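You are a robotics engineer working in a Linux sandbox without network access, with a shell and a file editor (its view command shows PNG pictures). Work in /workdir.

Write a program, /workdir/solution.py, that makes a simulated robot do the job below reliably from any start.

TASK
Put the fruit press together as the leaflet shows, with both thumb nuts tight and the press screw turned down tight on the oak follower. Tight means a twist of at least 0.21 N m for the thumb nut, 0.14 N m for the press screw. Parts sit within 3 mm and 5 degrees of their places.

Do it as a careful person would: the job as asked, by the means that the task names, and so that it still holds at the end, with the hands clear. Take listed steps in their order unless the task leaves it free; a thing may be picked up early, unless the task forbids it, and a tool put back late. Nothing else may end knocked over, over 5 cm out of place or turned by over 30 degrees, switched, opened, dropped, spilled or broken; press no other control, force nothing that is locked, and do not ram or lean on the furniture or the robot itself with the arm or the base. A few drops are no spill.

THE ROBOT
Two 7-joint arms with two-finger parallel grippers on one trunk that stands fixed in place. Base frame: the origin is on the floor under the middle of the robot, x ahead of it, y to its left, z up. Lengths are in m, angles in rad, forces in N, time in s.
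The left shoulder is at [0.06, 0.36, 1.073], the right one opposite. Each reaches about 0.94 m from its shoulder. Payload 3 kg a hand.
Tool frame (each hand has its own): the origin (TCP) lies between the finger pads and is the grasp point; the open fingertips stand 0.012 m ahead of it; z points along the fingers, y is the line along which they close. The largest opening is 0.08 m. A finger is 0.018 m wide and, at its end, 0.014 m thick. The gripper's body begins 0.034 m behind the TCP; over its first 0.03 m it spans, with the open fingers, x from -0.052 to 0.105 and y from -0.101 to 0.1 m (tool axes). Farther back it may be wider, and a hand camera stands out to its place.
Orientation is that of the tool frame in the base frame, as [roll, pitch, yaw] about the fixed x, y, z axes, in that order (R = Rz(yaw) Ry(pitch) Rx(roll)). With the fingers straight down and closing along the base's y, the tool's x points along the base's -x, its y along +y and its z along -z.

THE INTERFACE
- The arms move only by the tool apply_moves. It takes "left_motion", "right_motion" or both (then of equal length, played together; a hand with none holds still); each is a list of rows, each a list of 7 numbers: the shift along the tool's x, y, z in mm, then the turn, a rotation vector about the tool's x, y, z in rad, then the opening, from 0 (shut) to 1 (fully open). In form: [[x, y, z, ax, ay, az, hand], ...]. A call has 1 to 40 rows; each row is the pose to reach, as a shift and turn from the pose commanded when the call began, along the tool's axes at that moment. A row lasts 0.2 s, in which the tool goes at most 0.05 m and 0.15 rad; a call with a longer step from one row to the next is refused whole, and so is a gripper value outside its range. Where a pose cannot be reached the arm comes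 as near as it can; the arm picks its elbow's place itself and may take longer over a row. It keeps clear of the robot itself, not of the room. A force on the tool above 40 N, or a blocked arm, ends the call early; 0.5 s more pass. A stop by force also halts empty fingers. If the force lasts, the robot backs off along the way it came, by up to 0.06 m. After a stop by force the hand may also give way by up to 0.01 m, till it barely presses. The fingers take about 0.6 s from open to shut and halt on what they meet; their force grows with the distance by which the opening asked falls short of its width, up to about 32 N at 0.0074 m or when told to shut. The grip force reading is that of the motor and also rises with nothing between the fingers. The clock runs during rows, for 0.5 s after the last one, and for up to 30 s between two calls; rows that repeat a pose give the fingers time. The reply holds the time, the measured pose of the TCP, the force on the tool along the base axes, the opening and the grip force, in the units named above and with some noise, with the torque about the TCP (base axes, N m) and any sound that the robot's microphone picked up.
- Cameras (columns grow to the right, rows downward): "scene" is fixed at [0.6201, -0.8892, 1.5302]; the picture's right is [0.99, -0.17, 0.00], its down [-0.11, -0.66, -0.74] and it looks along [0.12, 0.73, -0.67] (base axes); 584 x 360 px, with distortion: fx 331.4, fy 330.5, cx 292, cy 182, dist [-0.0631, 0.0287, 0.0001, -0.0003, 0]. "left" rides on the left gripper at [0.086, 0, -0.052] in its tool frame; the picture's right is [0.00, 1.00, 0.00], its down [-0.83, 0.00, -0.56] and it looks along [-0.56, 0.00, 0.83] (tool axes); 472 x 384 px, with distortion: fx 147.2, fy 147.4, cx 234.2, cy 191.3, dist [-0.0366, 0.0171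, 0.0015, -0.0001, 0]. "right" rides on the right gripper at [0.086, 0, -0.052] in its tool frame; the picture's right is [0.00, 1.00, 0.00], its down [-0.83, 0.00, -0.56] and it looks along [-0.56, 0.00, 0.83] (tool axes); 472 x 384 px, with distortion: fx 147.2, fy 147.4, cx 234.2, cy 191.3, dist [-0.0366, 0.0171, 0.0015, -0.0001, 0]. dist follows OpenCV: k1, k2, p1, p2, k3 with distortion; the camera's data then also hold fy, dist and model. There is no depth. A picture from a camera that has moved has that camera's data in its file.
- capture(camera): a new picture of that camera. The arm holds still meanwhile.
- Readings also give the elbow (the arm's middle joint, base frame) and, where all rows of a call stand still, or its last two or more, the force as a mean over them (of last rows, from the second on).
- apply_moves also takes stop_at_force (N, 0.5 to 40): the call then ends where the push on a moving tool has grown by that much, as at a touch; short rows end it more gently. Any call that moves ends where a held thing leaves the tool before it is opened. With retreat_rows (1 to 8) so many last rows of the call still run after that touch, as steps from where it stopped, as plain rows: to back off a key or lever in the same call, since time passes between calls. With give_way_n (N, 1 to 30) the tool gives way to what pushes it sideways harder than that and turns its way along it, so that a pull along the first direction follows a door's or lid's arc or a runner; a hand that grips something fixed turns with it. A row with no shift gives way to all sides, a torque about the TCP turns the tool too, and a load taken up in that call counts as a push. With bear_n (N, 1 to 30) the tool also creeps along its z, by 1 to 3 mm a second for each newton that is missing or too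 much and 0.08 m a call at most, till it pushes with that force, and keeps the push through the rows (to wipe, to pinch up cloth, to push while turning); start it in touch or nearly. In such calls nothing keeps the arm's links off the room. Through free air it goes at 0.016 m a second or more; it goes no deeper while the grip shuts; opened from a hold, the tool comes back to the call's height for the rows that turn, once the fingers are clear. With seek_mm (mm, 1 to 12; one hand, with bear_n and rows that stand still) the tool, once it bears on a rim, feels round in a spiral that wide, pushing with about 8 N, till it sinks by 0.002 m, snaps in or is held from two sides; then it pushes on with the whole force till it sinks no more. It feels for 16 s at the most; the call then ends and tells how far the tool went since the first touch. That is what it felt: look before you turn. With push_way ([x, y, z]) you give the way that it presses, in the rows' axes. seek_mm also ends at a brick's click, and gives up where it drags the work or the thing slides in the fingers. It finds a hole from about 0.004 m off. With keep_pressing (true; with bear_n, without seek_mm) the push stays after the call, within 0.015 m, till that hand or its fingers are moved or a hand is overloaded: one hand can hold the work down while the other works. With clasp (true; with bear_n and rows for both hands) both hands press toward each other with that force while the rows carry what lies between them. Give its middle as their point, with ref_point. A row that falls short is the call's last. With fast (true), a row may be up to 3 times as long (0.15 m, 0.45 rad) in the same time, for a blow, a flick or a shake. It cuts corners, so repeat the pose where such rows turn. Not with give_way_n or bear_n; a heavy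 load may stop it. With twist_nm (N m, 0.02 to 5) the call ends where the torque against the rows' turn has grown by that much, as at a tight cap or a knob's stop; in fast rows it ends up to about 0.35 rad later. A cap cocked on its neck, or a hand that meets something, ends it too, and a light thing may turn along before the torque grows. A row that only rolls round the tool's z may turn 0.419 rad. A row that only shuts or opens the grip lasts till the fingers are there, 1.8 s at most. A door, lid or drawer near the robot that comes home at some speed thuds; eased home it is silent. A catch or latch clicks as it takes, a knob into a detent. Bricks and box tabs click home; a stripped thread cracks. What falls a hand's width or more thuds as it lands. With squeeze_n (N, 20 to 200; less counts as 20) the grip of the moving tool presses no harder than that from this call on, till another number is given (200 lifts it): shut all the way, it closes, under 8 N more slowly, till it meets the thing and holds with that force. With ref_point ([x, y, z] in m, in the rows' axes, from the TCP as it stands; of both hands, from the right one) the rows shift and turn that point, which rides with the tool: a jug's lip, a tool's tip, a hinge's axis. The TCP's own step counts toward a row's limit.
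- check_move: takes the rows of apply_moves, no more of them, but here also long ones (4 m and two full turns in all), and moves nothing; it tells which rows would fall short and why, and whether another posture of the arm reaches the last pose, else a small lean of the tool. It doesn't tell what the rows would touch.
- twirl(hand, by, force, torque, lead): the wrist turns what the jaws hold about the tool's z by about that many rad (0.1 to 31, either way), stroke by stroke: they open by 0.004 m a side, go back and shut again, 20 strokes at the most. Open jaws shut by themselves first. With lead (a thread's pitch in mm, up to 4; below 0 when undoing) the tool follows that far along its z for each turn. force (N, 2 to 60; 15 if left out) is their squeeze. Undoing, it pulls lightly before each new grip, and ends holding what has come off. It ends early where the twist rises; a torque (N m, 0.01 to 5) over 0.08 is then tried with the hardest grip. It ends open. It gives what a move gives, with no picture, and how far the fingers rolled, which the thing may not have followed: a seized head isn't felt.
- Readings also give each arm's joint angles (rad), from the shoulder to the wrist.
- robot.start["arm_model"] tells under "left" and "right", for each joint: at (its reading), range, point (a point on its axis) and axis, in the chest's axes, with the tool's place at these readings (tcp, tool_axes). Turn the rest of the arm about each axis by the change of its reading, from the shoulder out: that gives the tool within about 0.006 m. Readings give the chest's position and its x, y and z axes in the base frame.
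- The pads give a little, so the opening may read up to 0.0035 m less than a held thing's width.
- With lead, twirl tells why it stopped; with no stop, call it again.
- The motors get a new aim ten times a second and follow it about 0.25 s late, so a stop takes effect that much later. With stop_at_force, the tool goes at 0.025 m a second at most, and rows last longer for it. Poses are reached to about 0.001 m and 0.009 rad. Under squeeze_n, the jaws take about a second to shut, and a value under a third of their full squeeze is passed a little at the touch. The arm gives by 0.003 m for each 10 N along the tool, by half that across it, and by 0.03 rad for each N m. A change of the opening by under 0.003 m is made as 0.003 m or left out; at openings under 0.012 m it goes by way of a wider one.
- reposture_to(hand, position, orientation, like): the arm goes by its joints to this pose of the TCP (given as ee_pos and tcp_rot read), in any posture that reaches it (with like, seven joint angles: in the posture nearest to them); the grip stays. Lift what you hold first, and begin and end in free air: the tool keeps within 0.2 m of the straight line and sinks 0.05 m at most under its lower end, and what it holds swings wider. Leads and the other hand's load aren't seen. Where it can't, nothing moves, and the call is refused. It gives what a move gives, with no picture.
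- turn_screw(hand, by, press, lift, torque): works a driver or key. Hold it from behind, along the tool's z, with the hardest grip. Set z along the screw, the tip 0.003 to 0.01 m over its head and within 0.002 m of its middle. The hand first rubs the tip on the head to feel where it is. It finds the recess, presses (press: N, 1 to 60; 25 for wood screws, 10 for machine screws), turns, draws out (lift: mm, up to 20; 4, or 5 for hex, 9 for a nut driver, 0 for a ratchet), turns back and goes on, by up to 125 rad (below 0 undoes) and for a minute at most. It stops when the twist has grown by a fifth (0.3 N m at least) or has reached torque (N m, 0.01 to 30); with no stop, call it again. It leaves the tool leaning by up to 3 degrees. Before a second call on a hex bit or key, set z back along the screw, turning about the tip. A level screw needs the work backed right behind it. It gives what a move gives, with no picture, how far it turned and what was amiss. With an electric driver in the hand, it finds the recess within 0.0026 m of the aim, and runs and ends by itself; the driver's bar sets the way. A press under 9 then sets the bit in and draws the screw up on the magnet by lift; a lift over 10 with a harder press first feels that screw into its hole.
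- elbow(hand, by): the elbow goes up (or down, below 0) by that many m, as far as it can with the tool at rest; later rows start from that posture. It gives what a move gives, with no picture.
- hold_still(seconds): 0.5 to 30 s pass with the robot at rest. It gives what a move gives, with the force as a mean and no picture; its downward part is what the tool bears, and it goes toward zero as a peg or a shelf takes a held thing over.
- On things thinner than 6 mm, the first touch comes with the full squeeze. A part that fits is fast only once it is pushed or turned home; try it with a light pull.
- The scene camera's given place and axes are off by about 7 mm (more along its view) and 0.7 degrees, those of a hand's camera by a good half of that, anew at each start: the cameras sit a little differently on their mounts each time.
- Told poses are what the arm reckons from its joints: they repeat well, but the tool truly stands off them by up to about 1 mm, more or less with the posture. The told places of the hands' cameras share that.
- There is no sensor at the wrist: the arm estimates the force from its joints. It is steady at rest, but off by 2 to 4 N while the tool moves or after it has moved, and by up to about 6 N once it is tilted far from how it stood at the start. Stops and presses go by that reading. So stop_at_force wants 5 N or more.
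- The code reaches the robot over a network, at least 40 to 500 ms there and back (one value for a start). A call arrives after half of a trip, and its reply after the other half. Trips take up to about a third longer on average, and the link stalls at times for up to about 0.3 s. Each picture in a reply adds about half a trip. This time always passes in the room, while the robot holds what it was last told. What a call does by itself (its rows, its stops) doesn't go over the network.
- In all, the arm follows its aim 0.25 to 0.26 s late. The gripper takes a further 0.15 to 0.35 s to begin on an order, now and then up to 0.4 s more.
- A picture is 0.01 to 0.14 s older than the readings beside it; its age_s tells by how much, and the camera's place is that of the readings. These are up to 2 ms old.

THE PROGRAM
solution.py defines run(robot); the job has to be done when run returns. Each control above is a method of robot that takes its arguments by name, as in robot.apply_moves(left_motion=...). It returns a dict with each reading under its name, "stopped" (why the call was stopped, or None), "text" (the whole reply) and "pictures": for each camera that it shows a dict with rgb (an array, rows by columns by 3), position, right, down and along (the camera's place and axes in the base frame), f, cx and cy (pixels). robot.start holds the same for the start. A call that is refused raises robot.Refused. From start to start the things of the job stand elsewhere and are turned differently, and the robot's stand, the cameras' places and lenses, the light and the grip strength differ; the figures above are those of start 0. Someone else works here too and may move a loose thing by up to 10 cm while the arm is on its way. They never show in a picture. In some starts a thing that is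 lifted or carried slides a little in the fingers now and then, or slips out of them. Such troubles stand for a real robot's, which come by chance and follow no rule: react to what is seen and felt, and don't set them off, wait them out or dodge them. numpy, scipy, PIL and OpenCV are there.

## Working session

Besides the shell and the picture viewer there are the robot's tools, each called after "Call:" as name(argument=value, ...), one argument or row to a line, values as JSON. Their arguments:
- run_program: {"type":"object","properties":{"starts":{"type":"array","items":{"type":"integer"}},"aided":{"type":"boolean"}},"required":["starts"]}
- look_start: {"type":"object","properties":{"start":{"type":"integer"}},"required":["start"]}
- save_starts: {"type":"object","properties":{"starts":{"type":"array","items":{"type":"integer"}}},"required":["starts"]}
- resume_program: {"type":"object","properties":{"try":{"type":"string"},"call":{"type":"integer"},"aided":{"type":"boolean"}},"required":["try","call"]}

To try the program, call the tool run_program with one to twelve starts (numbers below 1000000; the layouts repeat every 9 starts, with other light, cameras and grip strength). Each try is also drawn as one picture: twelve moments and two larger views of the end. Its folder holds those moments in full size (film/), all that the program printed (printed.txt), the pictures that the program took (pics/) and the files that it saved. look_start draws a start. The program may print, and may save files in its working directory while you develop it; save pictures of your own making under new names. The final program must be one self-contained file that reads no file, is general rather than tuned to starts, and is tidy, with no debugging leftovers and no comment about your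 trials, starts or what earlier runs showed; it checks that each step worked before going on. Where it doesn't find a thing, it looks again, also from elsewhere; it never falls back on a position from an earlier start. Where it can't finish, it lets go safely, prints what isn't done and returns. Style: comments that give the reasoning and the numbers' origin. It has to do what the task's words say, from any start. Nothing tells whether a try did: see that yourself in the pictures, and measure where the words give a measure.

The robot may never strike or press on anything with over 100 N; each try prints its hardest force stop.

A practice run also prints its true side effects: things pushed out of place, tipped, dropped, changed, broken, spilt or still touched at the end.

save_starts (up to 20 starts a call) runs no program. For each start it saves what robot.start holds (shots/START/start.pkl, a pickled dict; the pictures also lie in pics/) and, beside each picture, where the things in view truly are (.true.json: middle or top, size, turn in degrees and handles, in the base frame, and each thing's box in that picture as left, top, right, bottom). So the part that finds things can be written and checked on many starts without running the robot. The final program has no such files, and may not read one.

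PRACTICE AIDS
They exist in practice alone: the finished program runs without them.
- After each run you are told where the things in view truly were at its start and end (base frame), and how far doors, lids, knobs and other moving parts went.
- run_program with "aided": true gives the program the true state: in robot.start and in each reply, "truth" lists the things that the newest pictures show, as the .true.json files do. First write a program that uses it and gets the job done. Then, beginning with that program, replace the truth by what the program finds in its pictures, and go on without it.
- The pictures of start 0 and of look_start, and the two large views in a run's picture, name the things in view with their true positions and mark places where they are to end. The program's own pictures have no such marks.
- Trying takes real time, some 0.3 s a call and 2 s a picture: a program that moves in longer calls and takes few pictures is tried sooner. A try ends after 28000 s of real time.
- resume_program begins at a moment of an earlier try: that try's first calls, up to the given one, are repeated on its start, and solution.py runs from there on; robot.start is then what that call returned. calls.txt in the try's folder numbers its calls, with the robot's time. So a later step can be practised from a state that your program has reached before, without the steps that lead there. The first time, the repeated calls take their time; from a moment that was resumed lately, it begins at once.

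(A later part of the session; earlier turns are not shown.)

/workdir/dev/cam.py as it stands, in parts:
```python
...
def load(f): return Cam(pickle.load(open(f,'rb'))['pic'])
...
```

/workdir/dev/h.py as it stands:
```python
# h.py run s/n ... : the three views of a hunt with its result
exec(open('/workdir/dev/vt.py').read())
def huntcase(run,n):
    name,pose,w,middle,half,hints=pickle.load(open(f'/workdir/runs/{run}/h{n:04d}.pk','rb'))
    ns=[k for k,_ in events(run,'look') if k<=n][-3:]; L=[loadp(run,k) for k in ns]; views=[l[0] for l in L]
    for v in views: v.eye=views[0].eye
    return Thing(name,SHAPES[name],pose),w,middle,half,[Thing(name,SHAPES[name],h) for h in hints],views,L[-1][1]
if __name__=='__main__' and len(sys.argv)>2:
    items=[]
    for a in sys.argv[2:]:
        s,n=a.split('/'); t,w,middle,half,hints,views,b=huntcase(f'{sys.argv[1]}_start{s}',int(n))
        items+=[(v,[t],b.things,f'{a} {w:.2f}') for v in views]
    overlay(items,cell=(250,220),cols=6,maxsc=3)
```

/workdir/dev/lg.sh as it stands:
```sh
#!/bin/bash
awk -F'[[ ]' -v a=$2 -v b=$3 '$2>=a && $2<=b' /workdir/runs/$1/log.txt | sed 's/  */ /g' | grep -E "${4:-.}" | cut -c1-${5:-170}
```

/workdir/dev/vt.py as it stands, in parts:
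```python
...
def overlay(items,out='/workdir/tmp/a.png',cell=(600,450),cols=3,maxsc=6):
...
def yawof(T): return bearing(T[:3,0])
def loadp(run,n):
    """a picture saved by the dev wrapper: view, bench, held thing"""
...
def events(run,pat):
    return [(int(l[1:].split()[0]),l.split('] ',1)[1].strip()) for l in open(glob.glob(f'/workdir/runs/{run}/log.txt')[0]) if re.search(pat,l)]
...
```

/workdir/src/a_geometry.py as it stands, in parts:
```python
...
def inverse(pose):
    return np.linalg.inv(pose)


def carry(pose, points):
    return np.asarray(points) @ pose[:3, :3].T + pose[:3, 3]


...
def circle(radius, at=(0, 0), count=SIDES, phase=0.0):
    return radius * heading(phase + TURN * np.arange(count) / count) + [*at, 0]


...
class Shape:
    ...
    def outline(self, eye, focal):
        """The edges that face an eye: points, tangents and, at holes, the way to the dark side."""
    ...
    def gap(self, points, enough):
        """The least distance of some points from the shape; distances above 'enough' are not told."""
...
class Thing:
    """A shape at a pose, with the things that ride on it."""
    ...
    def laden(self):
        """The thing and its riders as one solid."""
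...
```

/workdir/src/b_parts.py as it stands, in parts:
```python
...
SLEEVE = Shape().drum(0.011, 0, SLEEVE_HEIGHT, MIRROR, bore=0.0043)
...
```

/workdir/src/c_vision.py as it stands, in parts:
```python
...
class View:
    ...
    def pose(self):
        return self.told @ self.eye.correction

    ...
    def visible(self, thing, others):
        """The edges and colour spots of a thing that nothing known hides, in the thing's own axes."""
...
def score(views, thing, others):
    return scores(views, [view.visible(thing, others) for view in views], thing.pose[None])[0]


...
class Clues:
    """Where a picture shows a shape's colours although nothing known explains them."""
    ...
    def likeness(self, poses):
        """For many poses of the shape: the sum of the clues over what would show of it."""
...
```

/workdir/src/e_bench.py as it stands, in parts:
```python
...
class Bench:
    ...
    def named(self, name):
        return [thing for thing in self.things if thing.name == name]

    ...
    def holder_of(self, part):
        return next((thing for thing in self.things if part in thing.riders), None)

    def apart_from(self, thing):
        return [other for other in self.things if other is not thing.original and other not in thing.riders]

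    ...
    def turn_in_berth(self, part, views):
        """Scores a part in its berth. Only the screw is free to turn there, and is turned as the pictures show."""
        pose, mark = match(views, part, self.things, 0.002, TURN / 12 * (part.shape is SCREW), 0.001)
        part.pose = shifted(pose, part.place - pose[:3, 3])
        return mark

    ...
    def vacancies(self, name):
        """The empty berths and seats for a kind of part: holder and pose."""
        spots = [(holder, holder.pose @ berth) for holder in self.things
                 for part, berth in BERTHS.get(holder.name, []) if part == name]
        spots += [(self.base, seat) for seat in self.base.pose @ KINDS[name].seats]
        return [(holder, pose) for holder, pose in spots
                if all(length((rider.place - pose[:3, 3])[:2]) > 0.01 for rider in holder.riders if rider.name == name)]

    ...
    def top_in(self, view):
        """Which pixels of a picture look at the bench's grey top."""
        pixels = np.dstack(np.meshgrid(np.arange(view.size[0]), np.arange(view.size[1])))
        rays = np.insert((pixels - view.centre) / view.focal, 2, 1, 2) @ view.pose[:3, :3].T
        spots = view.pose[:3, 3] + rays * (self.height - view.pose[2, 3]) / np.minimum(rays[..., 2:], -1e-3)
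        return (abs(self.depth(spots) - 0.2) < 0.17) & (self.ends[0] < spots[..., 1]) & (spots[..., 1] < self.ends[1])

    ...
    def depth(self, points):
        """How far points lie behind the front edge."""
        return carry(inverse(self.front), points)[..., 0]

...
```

View /workdir/tmp/a.png

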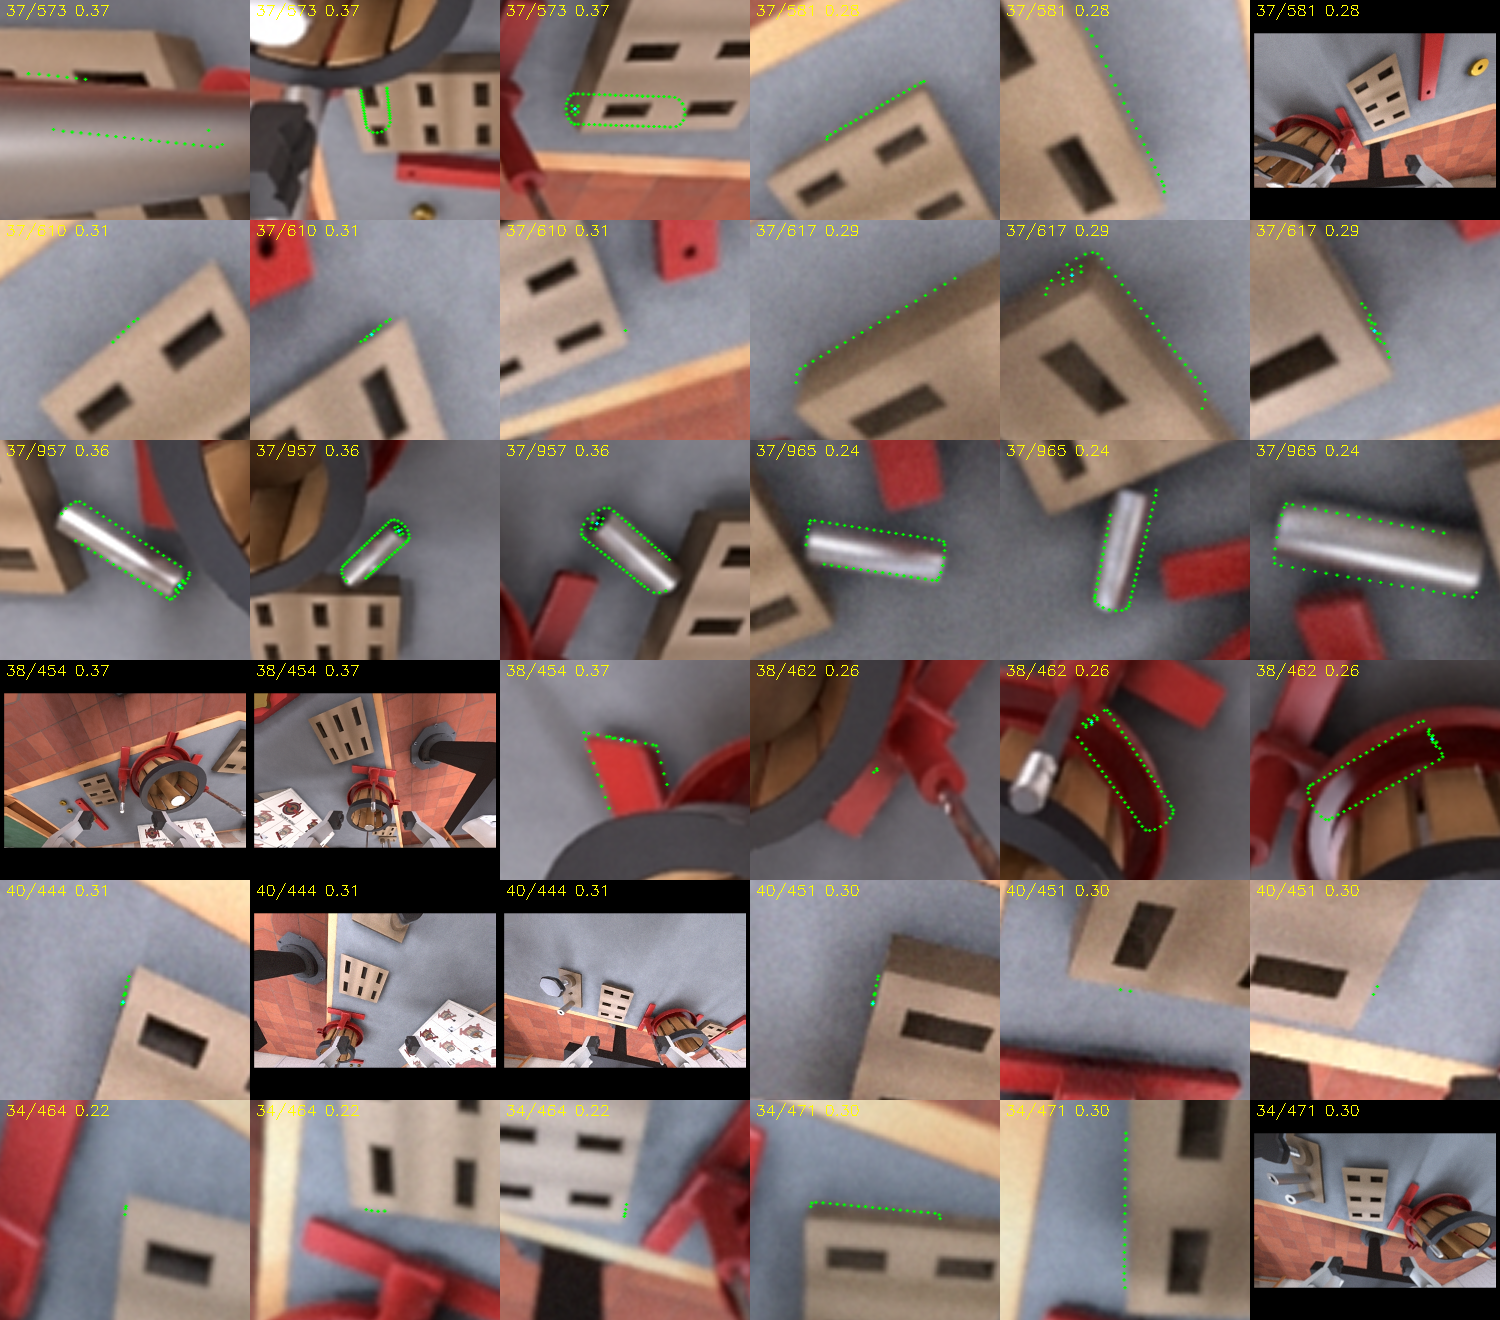

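```bash
cd /workdir; export OMP_NUM_THREADS=1; cat > dev/t17.py <<'E'
exec(open('/workdir/dev/h.py').read().split("if __name__")[0])
rows=[]
for d in sorted(glob.glob('/workdir/runs/02[2345]_start*')):
    run=os.path.basename(d)
    for f in sorted(glob.glob(d+'/h*.pk')):
        n=int(f[-7:-3])
        try: t,w,middle,half,hints,views,b=huntcase(run,n)
        except Exception as e: print(run,n,e); continue
        seen=sum(len(v.visible(t,b.things)[0]) for v in views)
        full=sum(len(t.shape.outline((inverse(t.pose)@v.pose)[:3,3],v.focal[0])) for v in views)
        clues=[Clues(v,t.shape,b.things,b.top_in(v)) for v in views]
        like=sum(c.likeness(t.pose[None])[0] for c in clues)
        for c in clues: c.maps={k:np.ones_like(m) for k,m in c.maps.items()}
        tot=sum(c.likeness(t.pose[None])[0] for c in clues)
        skin=t.skin
        sunk=-min(th.shape.gap(carry(inverse(th.pose),skin),-0.002) for th in b.things)-0.002
        rows.append((run,n,t.name,half,w,seen/full,like,tot,sunk,np.degrees(t.tilt),b.depth(t.middle),t.middle))
pickle.dump(rows,open('/workdir/tmp/t17.pk','wb'))
print(len(rows))
E
time python3 dev/t17.py; dev/lg.sh 025_start34 418 436
```

```text
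617
[418 1065] look r drift [-0.3 0.7 -0.6 3.1 -0.4 -2.1]
[418 1065] inhand follower [ 0.6 -0.1 0.3] [-1. -3. -0.] 0.63
[418 1065] base [ 0.9 -1. 0. ] [0. 0. 1.] 0.47
[419 1067] apply r 2 [0.6761, -0.0198, 0.9929] [-2.0, -0.1, -3.5] 0.0297 41.3 
[420 1074] apply r 30 F [0.6768, -0.0203, 0.8958] [-1.6, -0.7, -0.6] 0.0297 41.1 stopped in row 30 (right hand): the force on the tool change 
[420 1074] felt follower True [0.2 0.8 0.5] [ 3. -2. -5.]
[421 1075] apply r 1 [0.6767, -0.0203, 0.8959] [-1.3, -0.5, 0.5] 0.0498 0.1 
[421 1075] ===== put in sleeve 1 of 2
[421 1075] take sleeve left [0.695 0.402 0.822 0.022 0.225 0.005] tilt 0 width 0.022
[422 1082] apply r 20 [0.499, -0.4992, 1.0518] [-1.6, -0.8, 0.3] 0.0498 0.1 
[423 1084] apply l 10 [0.6943, 0.4024, 0.8609] [-0.7, 0.8, 0.9] 0.036 0.1 
[424 1084] look l drift [-0.5 -0.1 -0.5 0.6 -0. 1.7]
[424 1084] settle stand [-0.2 0. 0. ] [ 0. 0. -4.] 0.54
[424 1084] search stand [0.7039 0.4027 0.7404] 0.02 up [0. 0. 1.] score 0.54
[425 1087] apply l 2 [0.6944, 0.4023, 0.8418] [-1.8, -0.6, 1.1] 0.036 0.1 
[426 1088] apply l 4 F [0.6947, 0.4028, 0.8226] [-1.1, 0.6, 0.6] 0.036 0.1 
[427 1089] apply l 1 [0.6945, 0.4023, 0.8227] [-0.3, 0.0, 0.2] 0.0217 40.8 
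[428 1091] apply l 4 [0.6944, 0.402, 0.938] [-0.7, 0.6, -0.1] 0.0418 0.1 
[429 1092] apply l 1 [0.6945, 0.4019, 0.9382] [-0.9, 0.6, 0.1] 0.0418 0.1 
[429 1092] DROPPED sleeve 1 [0.6951 0.4026 0.869 ]
[429 1092] !!!!! Mishap x
[429 1092] ===== put in sleeve 1 of 2
[430 1094] apply l 8 [0.6809, 0.3892, 0.9808] [-1.8, 1.0, 0.7] 0.0798 0.1 
[431 1094] look l drift [ 0.2 -0.7 0.4 -0.8 0.1 4.7]
[432 1098] apply l 13 [0.684, 0.4177, 0.9799] [-2.1, 0.3, -1.0] 0.0798 0.0 
[433 1098] look l drift [-0.1 -0.7 -0.5 -1. 1.6 3.8]
[434 1102] apply l 13 [0.7122, 0.4132, 0.9804] [-1.7, 0.2, 0.1] 0.0798 0.0 
[435 1102] look l drift [-0.2 -1. 0. -5. 3.2 4.2]
[435 1102] hunt sleeve 0.2 [0.6462 0.3466 0.7514] tilt 90 worth 0.05
[436 1113] apply l 19 [0.4997, 0.4996, 1.0501] [-0.1, 0.6, 0.8] 0.0798 0.1 
real	2m44.510s
user	2m41.648s
sys	0m5.599s
```

```bash
cd /workdir; export OMP_NUM_THREADS=1; python3 - <<'E'
import pickle,numpy as np
rows=pickle.load(open('tmp/t17.pk','rb'))
import collections
for name in ['sleeve','stave','drain disc','hoop','follower','crossbar','thumb nut','press screw']:
    R=[r for r in rows if r[2]==name and r[3]<0.1]
    hi=[r for r in R if r[4]>=0.45]
    if hi:
        a=np.array([[r[5],r[6]/(r[7]+3)] for r in hi]); print(name,'high',len(hi),'shown min/med',a[:,0].min().round(2),np.median(a[:,0]).round(2),'like min/med',a[:,1].min().round(2),np.median(a[:,1]).round(2))
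    for r in sorted(R,key=lambda r:-r[4]):
        if 0.2<r[4]<0.45: print('  ',r[0][:3],r[0][9:],r[1],f'w{r[4]:.2f} shown{r[5]:.2f} like{r[6]/(r[7]+3):.2f} tot{r[7]:.0f} sunk{r[8]*1e3:.0f} tilt{r[9]:.0f} depth{r[10]:.2f} z{r[11][2]:.3f}')
E
python3 dev/v.py 025_start34 431 433 435
```

```text
sleeve high 18 shown min/med 0.67 0.84 like min/med 0.04 0.15
   025 39 498 w0.31 shown0.25 like-0.16 tot6 sunk4 tilt2 depth0.06 z0.834
   025 40 451 w0.30 shown0.07 like-0.11 tot48 sunk11 tilt89 depth0.07 z0.756
   025 34 471 w0.30 shown0.23 like0.04 tot53 sunk11 tilt90 depth0.06 z0.751
   025 37 617 w0.29 shown0.38 like-0.11 tot49 sunk10 tilt90 depth0.08 z0.751
   025 37 581 w0.28 shown0.23 like-0.01 tot57 sunk10 tilt90 depth0.07 z0.751
   025 37 811 w0.27 shown0.73 like-0.02 tot8 sunk0 tilt8 depth0.10 z0.903
   025 33 3438 w0.27 shown0.80 like-0.16 tot40 sunk0 tilt90 depth0.15 z0.799
   025 38 462 w0.26 shown0.62 like-0.19 tot39 sunk0 tilt90 depth0.19 z0.801
   025 37 1008 w0.25 shown0.69 like0.19 tot56 sunk7 tilt90 depth0.19 z0.751
   025 37 965 w0.24 shown0.74 like0.23 tot57 sunk4 tilt90 depth0.18 z0.751
   025 33 3530 w0.24 shown0.16 like-0.19 tot16 sunk0 tilt90 depth0.02 z0.751
   025 38 477 w0.24 shown0.24 like-0.09 tot2 sunk10 tilt175 depth0.08 z0.777
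   025 37 980 w0.21 shown0.62 like-0.11 tot6 sunk0 tilt0 depth0.12 z0.876
stave high 83 shown min/med 0.59 0.96 like min/med 0.18 0.34
   025 37 214 w0.43 shown0.77 like0.32 tot33 sunk9 tilt7 depth0.12 z0.800
   025 34 265 w0.42 shown0.80 like0.34 tot37 sunk8 tilt159 depth0.06 z0.811
   025 33 333 w0.42 shown0.75 like0.31 tot38 sunk11 tilt17 depth0.08 z0.808
   025 34 355 w0.39 shown0.74 like0.46 tot36 sunk9 tilt7 depth0.11 z0.801
   025 37 415 w0.37 shown0.74 like0.22 tot36 sunk8 tilt172 depth0.13 z0.801
   025 34 124 w0.35 shown0.77 like0.25 tot33 sunk9 tilt173 depth0.11 z0.801
   025 41 312 w0.27 shown0.12 like-0.01 tot6 sunk10 tilt90 depth0.07 z0.747
   025 38 374 w0.27 shown0.31 like0.01 tot25 sunk11 tilt0 depth0.33 z0.791
drain disc high 6 shown min/med 0.99 1.0 like min/med 0.48 0.55
hoop high 18 shown min/med 0.63 0.65 like min/med 0.14 0.24
follower high 18 shown min/med 0.9 0.95 like min/med 0.17 0.35
crossbar high 24 shown min/med 0.85 0.96 like min/med 0.18 0.2
thumb nut high 25 shown min/med 0.07 0.68 like min/med -0.06 0.24
   025 39 911 w0.37 shown0.22 like-0.04 tot58 sunk0 tilt179 depth0.25 z0.755
press screw high 18 shown min/med 0.61 0.62 like min/med 0.19 0.33
   025 39 1215 w0.41 shown0.95 like0.33 tot43 sunk0 tilt102 depth0.13 z0.777
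   025 34 722 w0.41 shown0.90 like0.10 tot49 sunk0 tilt76 depth0.08 z0.758
   025 39 1239 w0.39 shown0.95 like0.23 tot52 sunk0 tilt89 depth0.08 z0.767
   025 41 754 w0.32 shown0.89 like0.20 tot52 sunk0 tilt77 depth0.33 z0.758
```

View /workdir/tmp/a.png

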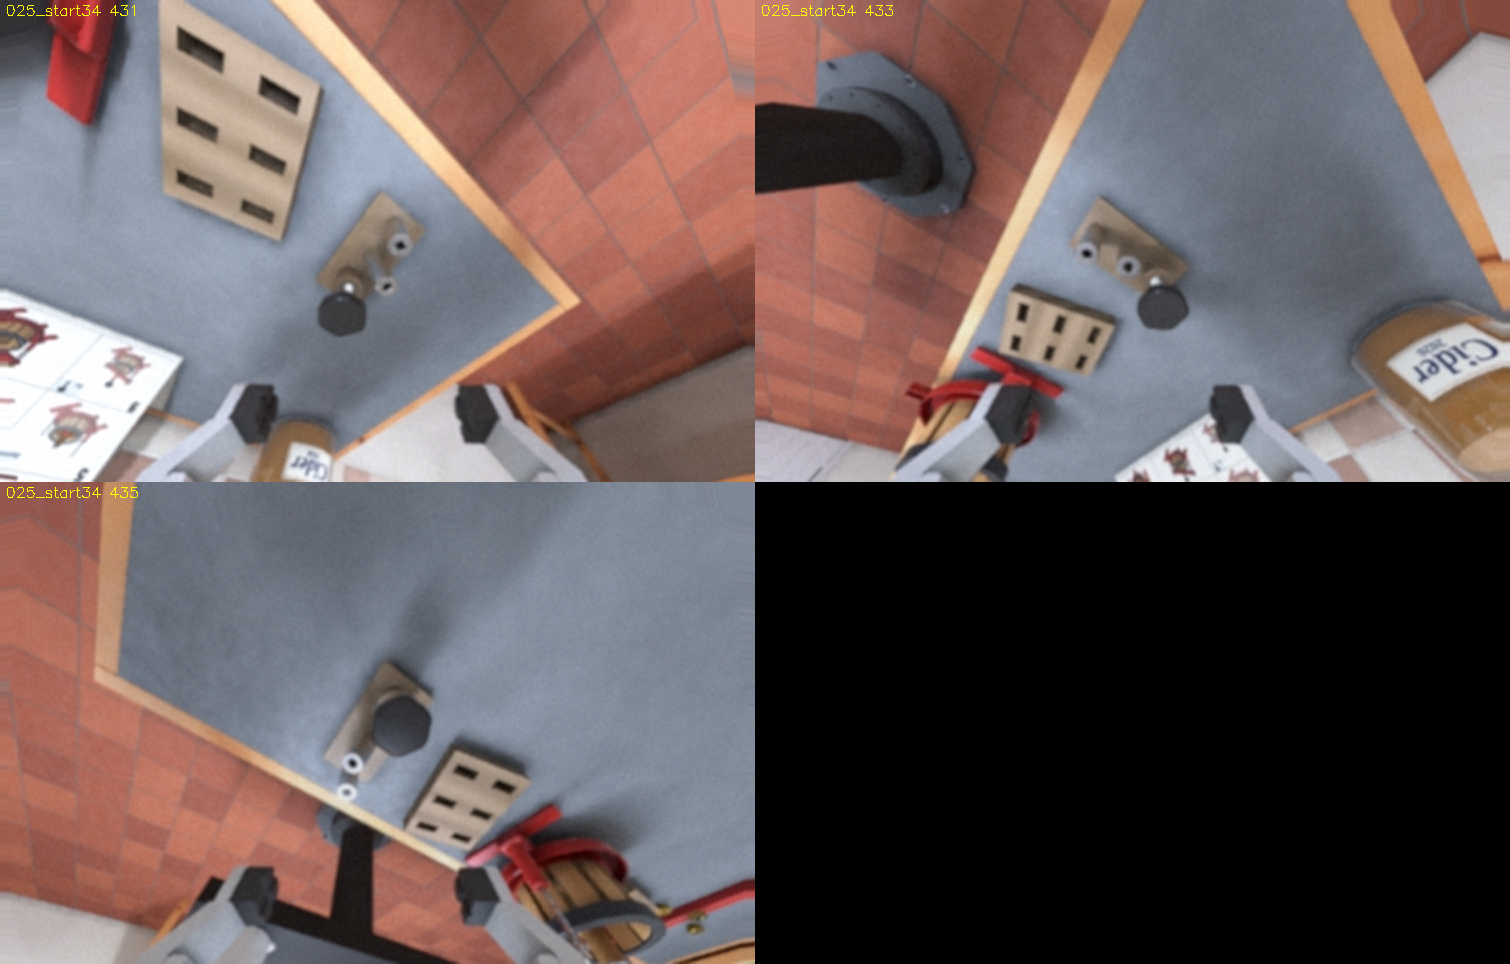

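```bash
cd /workdir; export OMP_NUM_THREADS=1; cat > dev/t18.py <<'E'
exec(open('/workdir/dev/h.py').read().split("if __name__")[0])
t,w,middle,half,hints,views,b=huntcase('025_start34',435)
for th in b.things:
    if th.name in('stand','sleeve','press screw'): print(th.name,th.place,yawof(th.pose),b.holder_of(th) and b.holder_of(th).name)
print([p[:3,3] for _,p in b.vacancies('sleeve')],middle)
E
python3 dev/t18.py; grep -n "stand" runs/025_start34/log.txt | cut -c1-130 | head -30; dev/lg.sh 025_start34 505 535 'hunt|===|!!!|FAIL|search'
```

```text
stand [0.7039 0.4027 0.7404] 0.018203497303734134 None
sleeve [0.6519 0.4017 0.7524] 0.018203497303734134 stand
press screw [0.7439 0.4034 0.7404] -0.4250501920880915 stand
[array([0.6959, 0.4025, 0.7524]), array([0.6863, 0.1053, 0.8404]), array([ 0.6678, -0.144 ,  0.8404])] [0.6962 0.4025 0.7884]
34:[29 59] search stand [0.7041 0.4027 0.7404] 0.02 up [0. 0. 1.] score 0.53
662:[424 1084] settle stand [-0.2  0.   0. ] [ 0.  0. -4.] 0.54
663:[424 1084] search stand [0.7039 0.4027 0.7404] 0.02 up [0. 0. 1.] score 0.54
765:[509 1346] settle stand [-0.4  0.4  0. ] [ 0.  0. -0.] 0.45
766:[509 1346] search stand [0.7035 0.4031 0.7404] 0.02 up [0. 0. 1.] score 0.45
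801:[536 1428] settle stand [-0.1  0.3  0. ] [0. 0. 4.] 0.52
802:[536 1428] search stand [0.7034 0.4034 0.7404] 0.02 up [0. 0. 1.] score 0.52
819:[546 1455] settle stand [ 0.4 -0.7  0. ] [ 0.  0. -7.] 0.66
820:[546 1455] search stand [0.7039 0.4027 0.7404] 0.01 up [0. 0. 1.] score 0.66
847:[566 1505] settle stand [-0.5 -0.3  0. ] [0. 0. 4.] 0.61
848:[566 1505] search stand [0.7034 0.4024 0.7404] 0.02 up [0. 0. 1.] score 0.61
1012:[673 1765] settle stand [0.1 0.4 0. ] [0. 0. 3.] 0.62
1013:[673 1765] search stand [0.7035 0.4027 0.7404] 0.02 up [0. 0. 1.] score 0.62
[506 1330] hunt sleeve 0.02 [ 0.5623 -0.4013 0.7582] tilt 78 worth 0.13
[509 1346] search stand [0.7035 0.4031 0.7404] 0.02 up [0. 0. 1.] score 0.45
[513 1351] !!!!! Mishap the fingers did not close on the sleeve
[513 1351] ===== put in sleeve 1 of 2
[520 1363] hunt sleeve 0.2 [0.6516 0.4021 0.7884] tilt 0 worth 0.58
[527 1384] hunt sleeve 0.02 [0.6516 0.4021 0.7884] tilt 0 worth 0.67
[527 1384] hunt sleeve 0.2 [0.6956 0.4029 0.7884] tilt 0 worth 0.55
[534 1414] hunt sleeve 0.02 [0.6957 0.4034 0.7884] tilt 180 worth 0.62
```

```bash
cd /workdir; export OMP_NUM_THREADS=1; cat >> dev/t18.py <<'E'
tw=Thing('sleeve',SLEEVE,b.vacancies('sleeve')[0][1]); print(b.turn_in_berth(tw,views), [score([v],tw,b.things) for v in views])
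st=b.named('stand')[0]; print([score([v],st.laden(),b.apart_from(st)) for v in views])
v2=loadp('025_start34',509)
overlay([(v,[tw,st]+st.riders,b.things,'') for v in views+[v2[0]]],cell=(500,400),cols=2)
E
python3 dev/t18.py; dev/lg.sh 025_start34 506 514
```

```text
stand [0.7039 0.4027 0.7404] 0.018203497303734134 None
sleeve [0.6519 0.4017 0.7524] 0.018203497303734134 stand
press screw [0.7439 0.4034 0.7404] -0.4250501920880915 stand
[array([0.6959, 0.4025, 0.7524]), array([0.6863, 0.1053, 0.8404]), array([ 0.6678, -0.144 ,  0.8404])] [0.6962 0.4025 0.7884]
0.042529729174339545 [np.float64(0.03552300312638274), np.float64(0.05962849712040984), np.float64(0.013641695391673307)]
[np.float64(0.5798229478070901), np.float64(0.5731201866636038), np.float64(0.5220606518066734)]
[506 1330] look r drift [-0.2 -0.4 0.9 1.5 -3.4 -4.4]
[506 1330] hunt sleeve 0.02 [ 0.5623 -0.4013 0.7582] tilt 78 worth 0.13
[506 1330] take sleeve left [ 0.651 0.403 0.822 -0.767 0.162 -0.156] tilt 0 width 0.022
[507 1343] apply r 19 [0.5003, -0.5004, 1.0515] [-0.7, 0.9, 0.6] 0.0798 0.1 
[508 1346] apply l 10 [0.6503, 0.402, 0.861] [-0.7, -0.5, -0.1] 0.0365 0.1 
[509 1346] look l drift [-0.7 -0.7 -0.4 0. 3.9 1.2]
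[509 1346] settle stand [-0.4 0.4 0. ] [ 0. 0. -0.] 0.45
[509 1346] search stand [0.7035 0.4031 0.7404] 0.02 up [0. 0. 1.] score 0.45
[510 1348] apply l 2 [0.6504, 0.4031, 0.8414] [-1.3, -0.1, 0.2] 0.0365 0.0 
[511 1349] apply l 4 F [0.6512, 0.4032, 0.8406] [-1.8, -0.2, 0.6] 0.0365 0.0 stopped in row 3 (left hand): the force on the tool changed 
[512 1350] apply l 1 [0.6513, 0.4036, 0.8406] [-1.6, 1.0, 1.0] 0.0365 0.1 
[513 1351] apply l 2 [0.6506, 0.4033, 0.8617] [-1.4, -0.8, -0.3] 0.0365 0.1 
[513 1351] !!!!! Mishap the fingers did not close on the sleeve
[513 1351] ===== put in sleeve 1 of 2
[514 1353] apply l 3 [0.6505, 0.4032, 0.8752] [-1.5, 0.3, -0.9] 0.0365 0.0 
```

View /workdir/tmp/a.png

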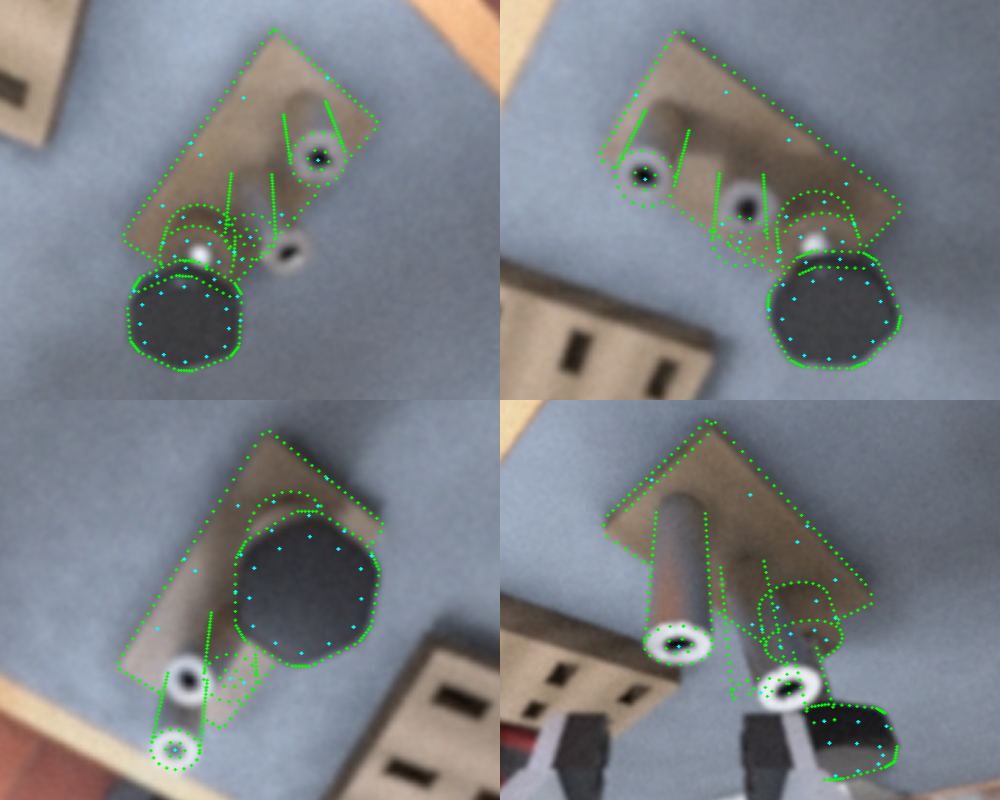

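```bash
cd /workdir; export OMP_NUM_THREADS=1; python3 - <<'E'
import pickle,numpy as np
rows=pickle.load(open('tmp/t17.pk','rb'))
for r in rows:
    if r[4]>0.3 and (r[5]<0.55 or r[6]/(r[7]+3)<0.04) and r[2]!='sleeve': print('  ',r[0][:3],r[0][9:],r[1],r[2],r[3],f'w{r[4]:.2f} shown{r[5]:.2f} like{r[6]/(r[7]+3):.2f} tot{r[7]:.0f} sunk{r[8]*1e3:.0f} tilt{r[9]:.0f} depth{r[10]:.2f} z{r[11][2]:.3f}')
E
dev/lg.sh 025_start39 890 960 'hunt|===|!!!|FAIL|take|DROP|setd'
```

```text
   024 31 386 stave 0.2 w0.39 shown0.38 like-0.01 tot48 sunk4 tilt176 depth0.10 z0.814
   024 31 488 stave 0.2 w0.59 shown0.43 like0.25 tot75 sunk2 tilt90 depth0.20 z0.747
   024 31 535 stave 0.2 w0.42 shown1.00 like-0.02 tot79 sunk0 tilt90 depth0.08 z0.747
   025 33 291 stave 0.2 w0.48 shown0.36 like0.04 tot35 sunk0 tilt180 depth0.08 z0.819
   025 33 305 stave 0.2 w0.34 shown0.15 like-0.20 tot11 sunk0 tilt173 depth0.09 z0.996
   025 33 4057 thumb nut 0.2 w0.44 shown0.77 like-0.06 tot60 sunk0 tilt2 depth0.10 z0.886
   025 35 655 thumb nut 0.2 w0.53 shown0.31 like-0.01 tot46 sunk3 tilt22 depth0.20 z0.752
   025 38 308 stave 0.2 w0.35 shown0.30 like-0.07 tot38 sunk0 tilt176 depth0.06 z0.912
   025 38 353 stave 0.2 w0.33 shown0.68 like-0.08 tot61 sunk0 tilt90 depth0.17 z0.771
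   025 39 578 crossbar 0.2 w0.50 shown0.07 like-0.06 tot2 sunk1 tilt71 depth0.11 z0.974
   025 39 885 thumb nut 0.2 w0.54 shown0.46 like-0.01 tot51 sunk2 tilt166 depth0.25 z0.756
   025 39 892 thumb nut 0.02 w0.51 shown0.07 like-0.06 tot40 sunk0 tilt0 depth0.25 z0.749
   025 39 904 thumb nut 0.2 w0.47 shown0.68 like-0.01 tot50 sunk0 tilt180 depth0.25 z0.765
   025 39 911 thumb nut 0.02 w0.37 shown0.22 like-0.04 tot58 sunk0 tilt179 depth0.25 z0.755
   025 41 320 stave 0.2 w0.49 shown0.45 like0.16 tot57 sunk11 tilt17 depth0.05 z0.809
[892 2362] hunt thumb nut 0.02 [ 0.7568 -0.5905 0.7487] tilt 0 worth 0.51
[892 2362] take thumb nut right [ 0.756 -0.59 0.756 0. 0. 0. ] tilt 0 width 0.029
[898 2380] !!!!! Mishap the thumb nut slipped out of the fingers
[898 2380] ===== put in thumb nut 1 of 2
[904 2390] hunt thumb nut 0.2 [ 0.7562 -0.5909 0.7647] tilt 180 worth 0.47
[911 2411] hunt thumb nut 0.02 [ 0.7565 -0.5911 0.7547] tilt 179 worth 0.37
[911 2411] take thumb nut right [ 0.757 -0.59 0.756 0.754 -0. -0. ] tilt 0 width 0.029
[913 2422] !!!!! Mishap the thumb nut has been moved
[913 2422] ===== put in thumb nut 1 of 2
[913 2422] take thumb nut right [ 0.822 -0.52 0.756 -0.032 0.075 -0.002] tilt 0 width 0.029
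[915 2426] !!!!! Mishap the thumb nut has been moved
[915 2426] ===== put in thumb nut 1 of 2
[915 2426] take thumb nut right [ 0.817 -0.532 0.756 0.23 0.073 0.017] tilt 0 width 0.029
[922 2439] !!!!! Mishap the base is not to be seen
[922 2439] FAILED put in thumb nut 1 of 2 attempts
[922 2439] ===== put in press screw 1 of 1
[922 2439] setdown thumb nut [ 0.8198 -0.5285 0.7407] tilt 0 [ 0.82 -0.529 0.769 0.23 0.073 0.017]
[928 2455] take press screw left [ 0.77 0.262 0.833 -0.69 0.058 -0.048] tilt 0 width 0.0505
[936 2472] !!!!! Mishap the base is not to be seen
[936 2472] ===== put in press screw 1 of 1
[936 2472] setdown press screw [0.7694 0.2617 0.7407] tilt 0 [ 0.77 0.261 0.833 -0.746 0.052 -0.047]
[948 2497] hunt press screw 0.2 [0.7694 0.2617 0.7897] tilt 0 worth 0.61
[955 2525] hunt press screw 0.02 [0.7694 0.2617 0.7897] tilt 0 worth 0.56
[955 2525] take press screw left [ 0.769 0.262 0.833 -0.851 0.049 -0.056] tilt 0 width 0.0505
```

```bash
cd /workdir; export OMP_NUM_THREADS=1; python3 dev/h.py 025 39/885 39/892 39/904 39/911 35/655 33/291 37/803 37/811 41/320 38/353;  dev/lg.sh 025_start39 870 916 'hunt|===|!!!|FAIL|take|DROP|setd|settle|search'
```

```text
[871 2303] hunt thumb nut 0.02 [ 0.6958 -0.5665 0.7487] tilt 0 worth 0.77
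[871 2303] take thumb nut right [ 0.696 -0.566 0.756 0.375 0. -0. ] tilt 0 width 0.029
[873 2313] settle thumb nut [-0.2 -0.3 0. ] [ 0. -0. 0.] 0.77
[873 2313] search thumb nut [ 0.6955 -0.5666 0.7407] -0.41 up [ 0. -0. 1.] score 0.77
[878 2324] settle base [-1.5 2.3 0. ] [0. 0. 7.] 0.10
[878 2324] search base [ 0.7861 -0.1106 0.7407] 1.41 up [0. 0. 1.] score 0.06
[878 2324] !!!!! Mishap the base is not to be seen
[878 2324] ===== put in thumb nut 1 of 2
[878 2324] setdown thumb nut [ 0.6955 -0.5666 0.7407] tilt 0 [ 0.694 -0.567 0.755 0.375 0. 0. ]
[879 2331] !!!!! Mishap the thumb nut slipped out of the fingers
[879 2331] ===== put in thumb nut 1 of 2
[885 2341] hunt thumb nut 0.2 [ 0.7546 -0.5892 0.7557] tilt 166 worth 0.54
[892 2362] hunt thumb nut 0.02 [ 0.7568 -0.5905 0.7487] tilt 0 worth 0.51
[892 2362] take thumb nut right [ 0.756 -0.59 0.756 0. 0. 0. ] tilt 0 width 0.029
[894 2374] settle thumb nut [ 0. -0.9 0. ] [0. 0. 0.] 0.43
[894 2374] search thumb nut [ 0.818 -0.5279 0.7407] 0.00 up [0. 0. 1.] score 0.28
[898 2380] !!!!! Mishap the thumb nut slipped out of the fingers
[898 2380] ===== put in thumb nut 1 of 2
[904 2390] hunt thumb nut 0.2 [ 0.7562 -0.5909 0.7647] tilt 180 worth 0.47
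[911 2411] hunt thumb nut 0.02 [ 0.7565 -0.5911 0.7547] tilt 179 worth 0.37
[911 2411] take thumb nut right [ 0.757 -0.59 0.756 0.754 -0. -0. ] tilt 0 width 0.029
[913 2422] settle thumb nut [12. -0.6 0. ] [-0. 0. -0.] 0.11
[913 2422] search thumb nut [ 0.8222 -0.5205 0.7407] -2.39 up [0. 0. 1.] score 0.32
[913 2422] !!!!! Mishap the thumb nut has been moved
[913 2422] ===== put in thumb nut 1 of 2
[913 2422] take thumb nut right [ 0.822 -0.52 0.756 -0.032 0.075 -0.002] tilt 0 width 0.029
[915 2426] settle thumb nut [10.7 3.4 0. ] [-0. 0. -0.] 0.30
[915 2426] search thumb nut [ 0.8171 -0.5321 0.7407] -2.39 up [0. 0. 1.] score 0.33
[915 2426] !!!!! Mishap the thumb nut has been moved
[915 2426] ===== put in thumb nut 1 of 2
[915 2426] take thumb nut right [ 0.817 -0.532 0.756 0.23 0.073 0.017] tilt 0 width 0.029
```

View /workdir/tmp/a.png

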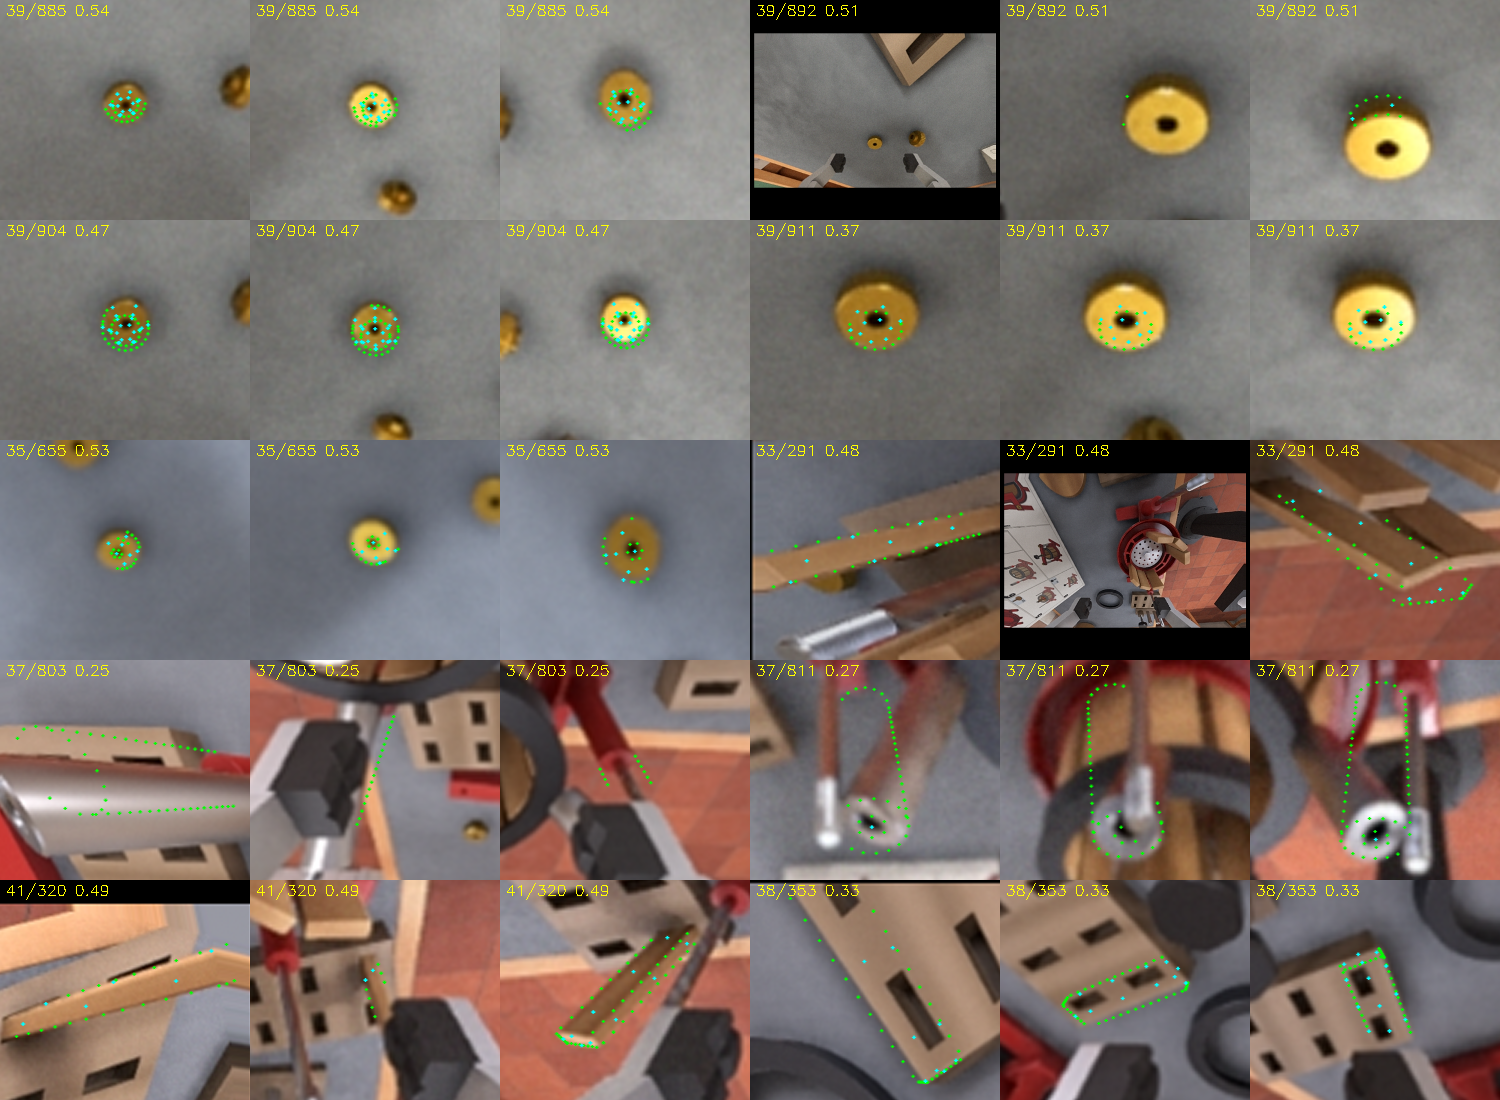

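```bash
cd /workdir; export OMP_NUM_THREADS=1; dev/lg.sh 025_start35 300 560 'hunt stave 0.02|!!!|FAIL|take|DROP|setd|drag' | head -50; cat dev/t13.py | head -40; cat dev/ed.py
```

```text
[307 871] hunt stave 0.02 [ 0.7807 -0.0749 0.7463] tilt 90 worth 0.57
[307 871] drag stave [ 0.7807 -0.0749 0.7463]
[328 940] hunt stave 0.02 [ 0.8151 -0.0573 0.7463] tilt 90 worth 0.62
[328 940] drag stave [ 0.8151 -0.0573 0.7463]
[348 1015] hunt stave 0.02 [ 0.8405 -0.0732 0.7463] tilt 90 worth 0.65
[348 1015] drag stave [ 0.8405 -0.0732 0.7463]
[369 1083] hunt stave 0.02 [ 0.8012 -0.0679 0.7463] tilt 90 worth 0.57
[369 1083] drag stave [ 0.8012 -0.0679 0.7463]
[390 1154] hunt stave 0.02 [ 0.837 -0.0497 0.7463] tilt 90 worth 0.60
[390 1154] drag stave [ 0.837 -0.0497 0.7463]
[411 1223] hunt stave 0.02 [ 0.8237 -0.0517 0.7463] tilt 90 worth 0.59
[411 1223] drag stave [ 0.8237 -0.0517 0.7463]
[432 1293] hunt stave 0.02 [ 0.809 -0.0584 0.7463] tilt 90 worth 0.59
[432 1293] drag stave [ 0.809 -0.0584 0.7463]
[453 1364] hunt stave 0.02 [ 0.8427 -0.0373 0.7463] tilt 90 worth 0.62
[453 1364] drag stave [ 0.8427 -0.0373 0.7463]
[474 1434] hunt stave 0.02 [ 0.829 -0.05 0.7463] tilt 90 worth 0.60
[474 1434] drag stave [ 0.829 -0.05 0.7463]
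[495 1504] hunt stave 0.02 [ 0.8201 -0.0561 0.7463] tilt 90 worth 0.59
[495 1504] drag stave [ 0.8201 -0.0561 0.7463]
[516 1574] hunt stave 0.02 [ 0.8547 -0.0345 0.7463] tilt 90 worth 0.63
[516 1574] drag stave [ 0.8547 -0.0345 0.7463]
[522 1599] FAILED put in stave 11 of 11 attempts
[522 1599] take hoop left [ 0.799 0.356 0.763 -0.785 0. 0. ] tilt 0 width 0.017
[531 1619] DROPPED hoop 1 [0.7997 0.3559 0.8069]
[531 1619] !!!!! Mishap x
[545 1658] take hoop left [ 0.81 0.348 0.763 -0.609 0. 0. ] tilt 0 width 0.017
# offline check of the planner on whole jobs
exec(open('/workdir/dev/vt.py').read())
for run in sys.argv[1:]:
    job=mkjob(run,'disc'); b=job.bench; print(run)
    for name,kind in KINDS.items():
        out=[]
        for k in kind.seats:
            t0=time.time(); part=max(b.loose(name),key=lambda p:p.place[1]); plan=job.choose(part)
            if not plan:
                mv=job.plan_move(part); out.append('MOVE '+pstr(mv))
                if not mv: break
                b.remove(part); part=b.add(Thing(name,part.shape,mv.goal)); plan=job.choose(part)
            out.append(pstr(plan)+f' {time.time()-t0:.0f}s'); b.remove(part); b.add(Thing(name,part.shape,plan.goal),b.base)
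        print('  ',name,' | '.join(out),flush=True)
def sub(f,*pairs):
    p='/workdir/src/'+f if '/' not in f else f; s=open(p).read()
    for a,b in zip(pairs[::2],pairs[1::2]):
        assert s.count(a)==1,(s.count(a),a)
        s=s.replace(a,b)
    open(p,'w').write(s)
```

```bash
cd /workdir; export OMP_NUM_THREADS=1; cat > dev/map.py <<'E'
def topmap(b,extra=(),label='',lim=(0.5,1.0,-0.45,0.35),sc=620):
    im=np.full((int((lim[1]-lim[0])*sc),int((lim[3]-lim[2])*sc),3),255,np.uint8)
    for t,col in [(t,None) for t in b.things]+[(t,(0,0,255)) for t in extra]:
        s=t.skin; s=s[np.argsort(s[:,2])]
        for p in s:
            g=int(200-min(200,(p[2]-b.height)*1200)); cv2.circle(im,(int((lim[3]-p[1])*sc),int((lim[1]-p[0])*sc)),2,col or (g,g,g),-1)
    cv2.putText(im,label,(5,15),0,0.5,(255,0,0),1); return im
def sheet(ims,cols=3):
    while len(ims)%cols: ims.append(ims[0]*0)
    cv2.imwrite('/workdir/tmp/a.png',np.vstack([np.hstack(ims[i:i+cols]) for i in range(0,len(ims),cols)]))
E
cat > dev/t19.py <<'E'
exec(open('/workdir/dev/h.py').read().split("if __name__")[0]); exec(open('/workdir/dev/map.py').read())
ims=[]
ns=[n for n,_ in events('025_start35','drag stave')]
for n in ns[:12]:
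    t,w,middle,half,hints,views,b=huntcase('025_start35',n); ims.append(topmap(b,[t],str(n)))
sheet(ims)
E
python3 dev/t19.py;  dev/lg.sh 025_start35 200 330 'hunt stave 0.02|!!!|FAIL|take|DROP|setd|drag|====='
```

```text
[201 529] ===== put in stave 9 of 11
[201 529] take stave right [ 0.698 -0.176 0.844 1.375 0. 0. ] tilt 0 width 0.012
[214 563] ===== put in stave 10 of 11
[214 563] take stave right [ 0.748 -0.186 0.844 1.375 0. 0. ] tilt 0 width 0.012
[227 598] ===== put in stave 11 of 11
[227 598] drag stave [ 0.7277 -0.0667 0.7463]
[233 618] ===== put in stave 11 of 11
[247 659] hunt stave 0.02 [ 0.7666 -0.0727 0.7463] tilt 90 worth 0.57
[247 659] drag stave [ 0.7666 -0.0727 0.7463]
[253 689] ===== put in stave 11 of 11
[267 729] hunt stave 0.02 [ 0.7502 -0.0693 0.7463] tilt 90 worth 0.53
[267 729] drag stave [ 0.7502 -0.0693 0.7463]
[273 760] ===== put in stave 11 of 11
[287 799] hunt stave 0.02 [ 0.7416 -0.068 0.7463] tilt 90 worth 0.54
[287 799] drag stave [ 0.7416 -0.068 0.7463]
[293 830] ===== put in stave 11 of 11
[307 871] hunt stave 0.02 [ 0.7807 -0.0749 0.7463] tilt 90 worth 0.57
[307 871] drag stave [ 0.7807 -0.0749 0.7463]
[313 897] ===== put in stave 11 of 11
[328 940] hunt stave 0.02 [ 0.8151 -0.0573 0.7463] tilt 90 worth 0.62
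[328 940] drag stave [ 0.8151 -0.0573 0.7463]Traceback (most recent call last):
  File "/workdir/dev/t19.py", line 5, in <module>
    t,w,middle,half,hints,views,b=huntcase('025_start35',n); ims.append(topmap(b,[t],str(n)))
                                  ~~~~~~~~^^^^^^^^^^^^^^^^^
  File "<string>", line 4, in huntcase
FileNotFoundError: [Errno 2] No such file or directory: '/workdir/runs/025_start35/h0227.pk'
```

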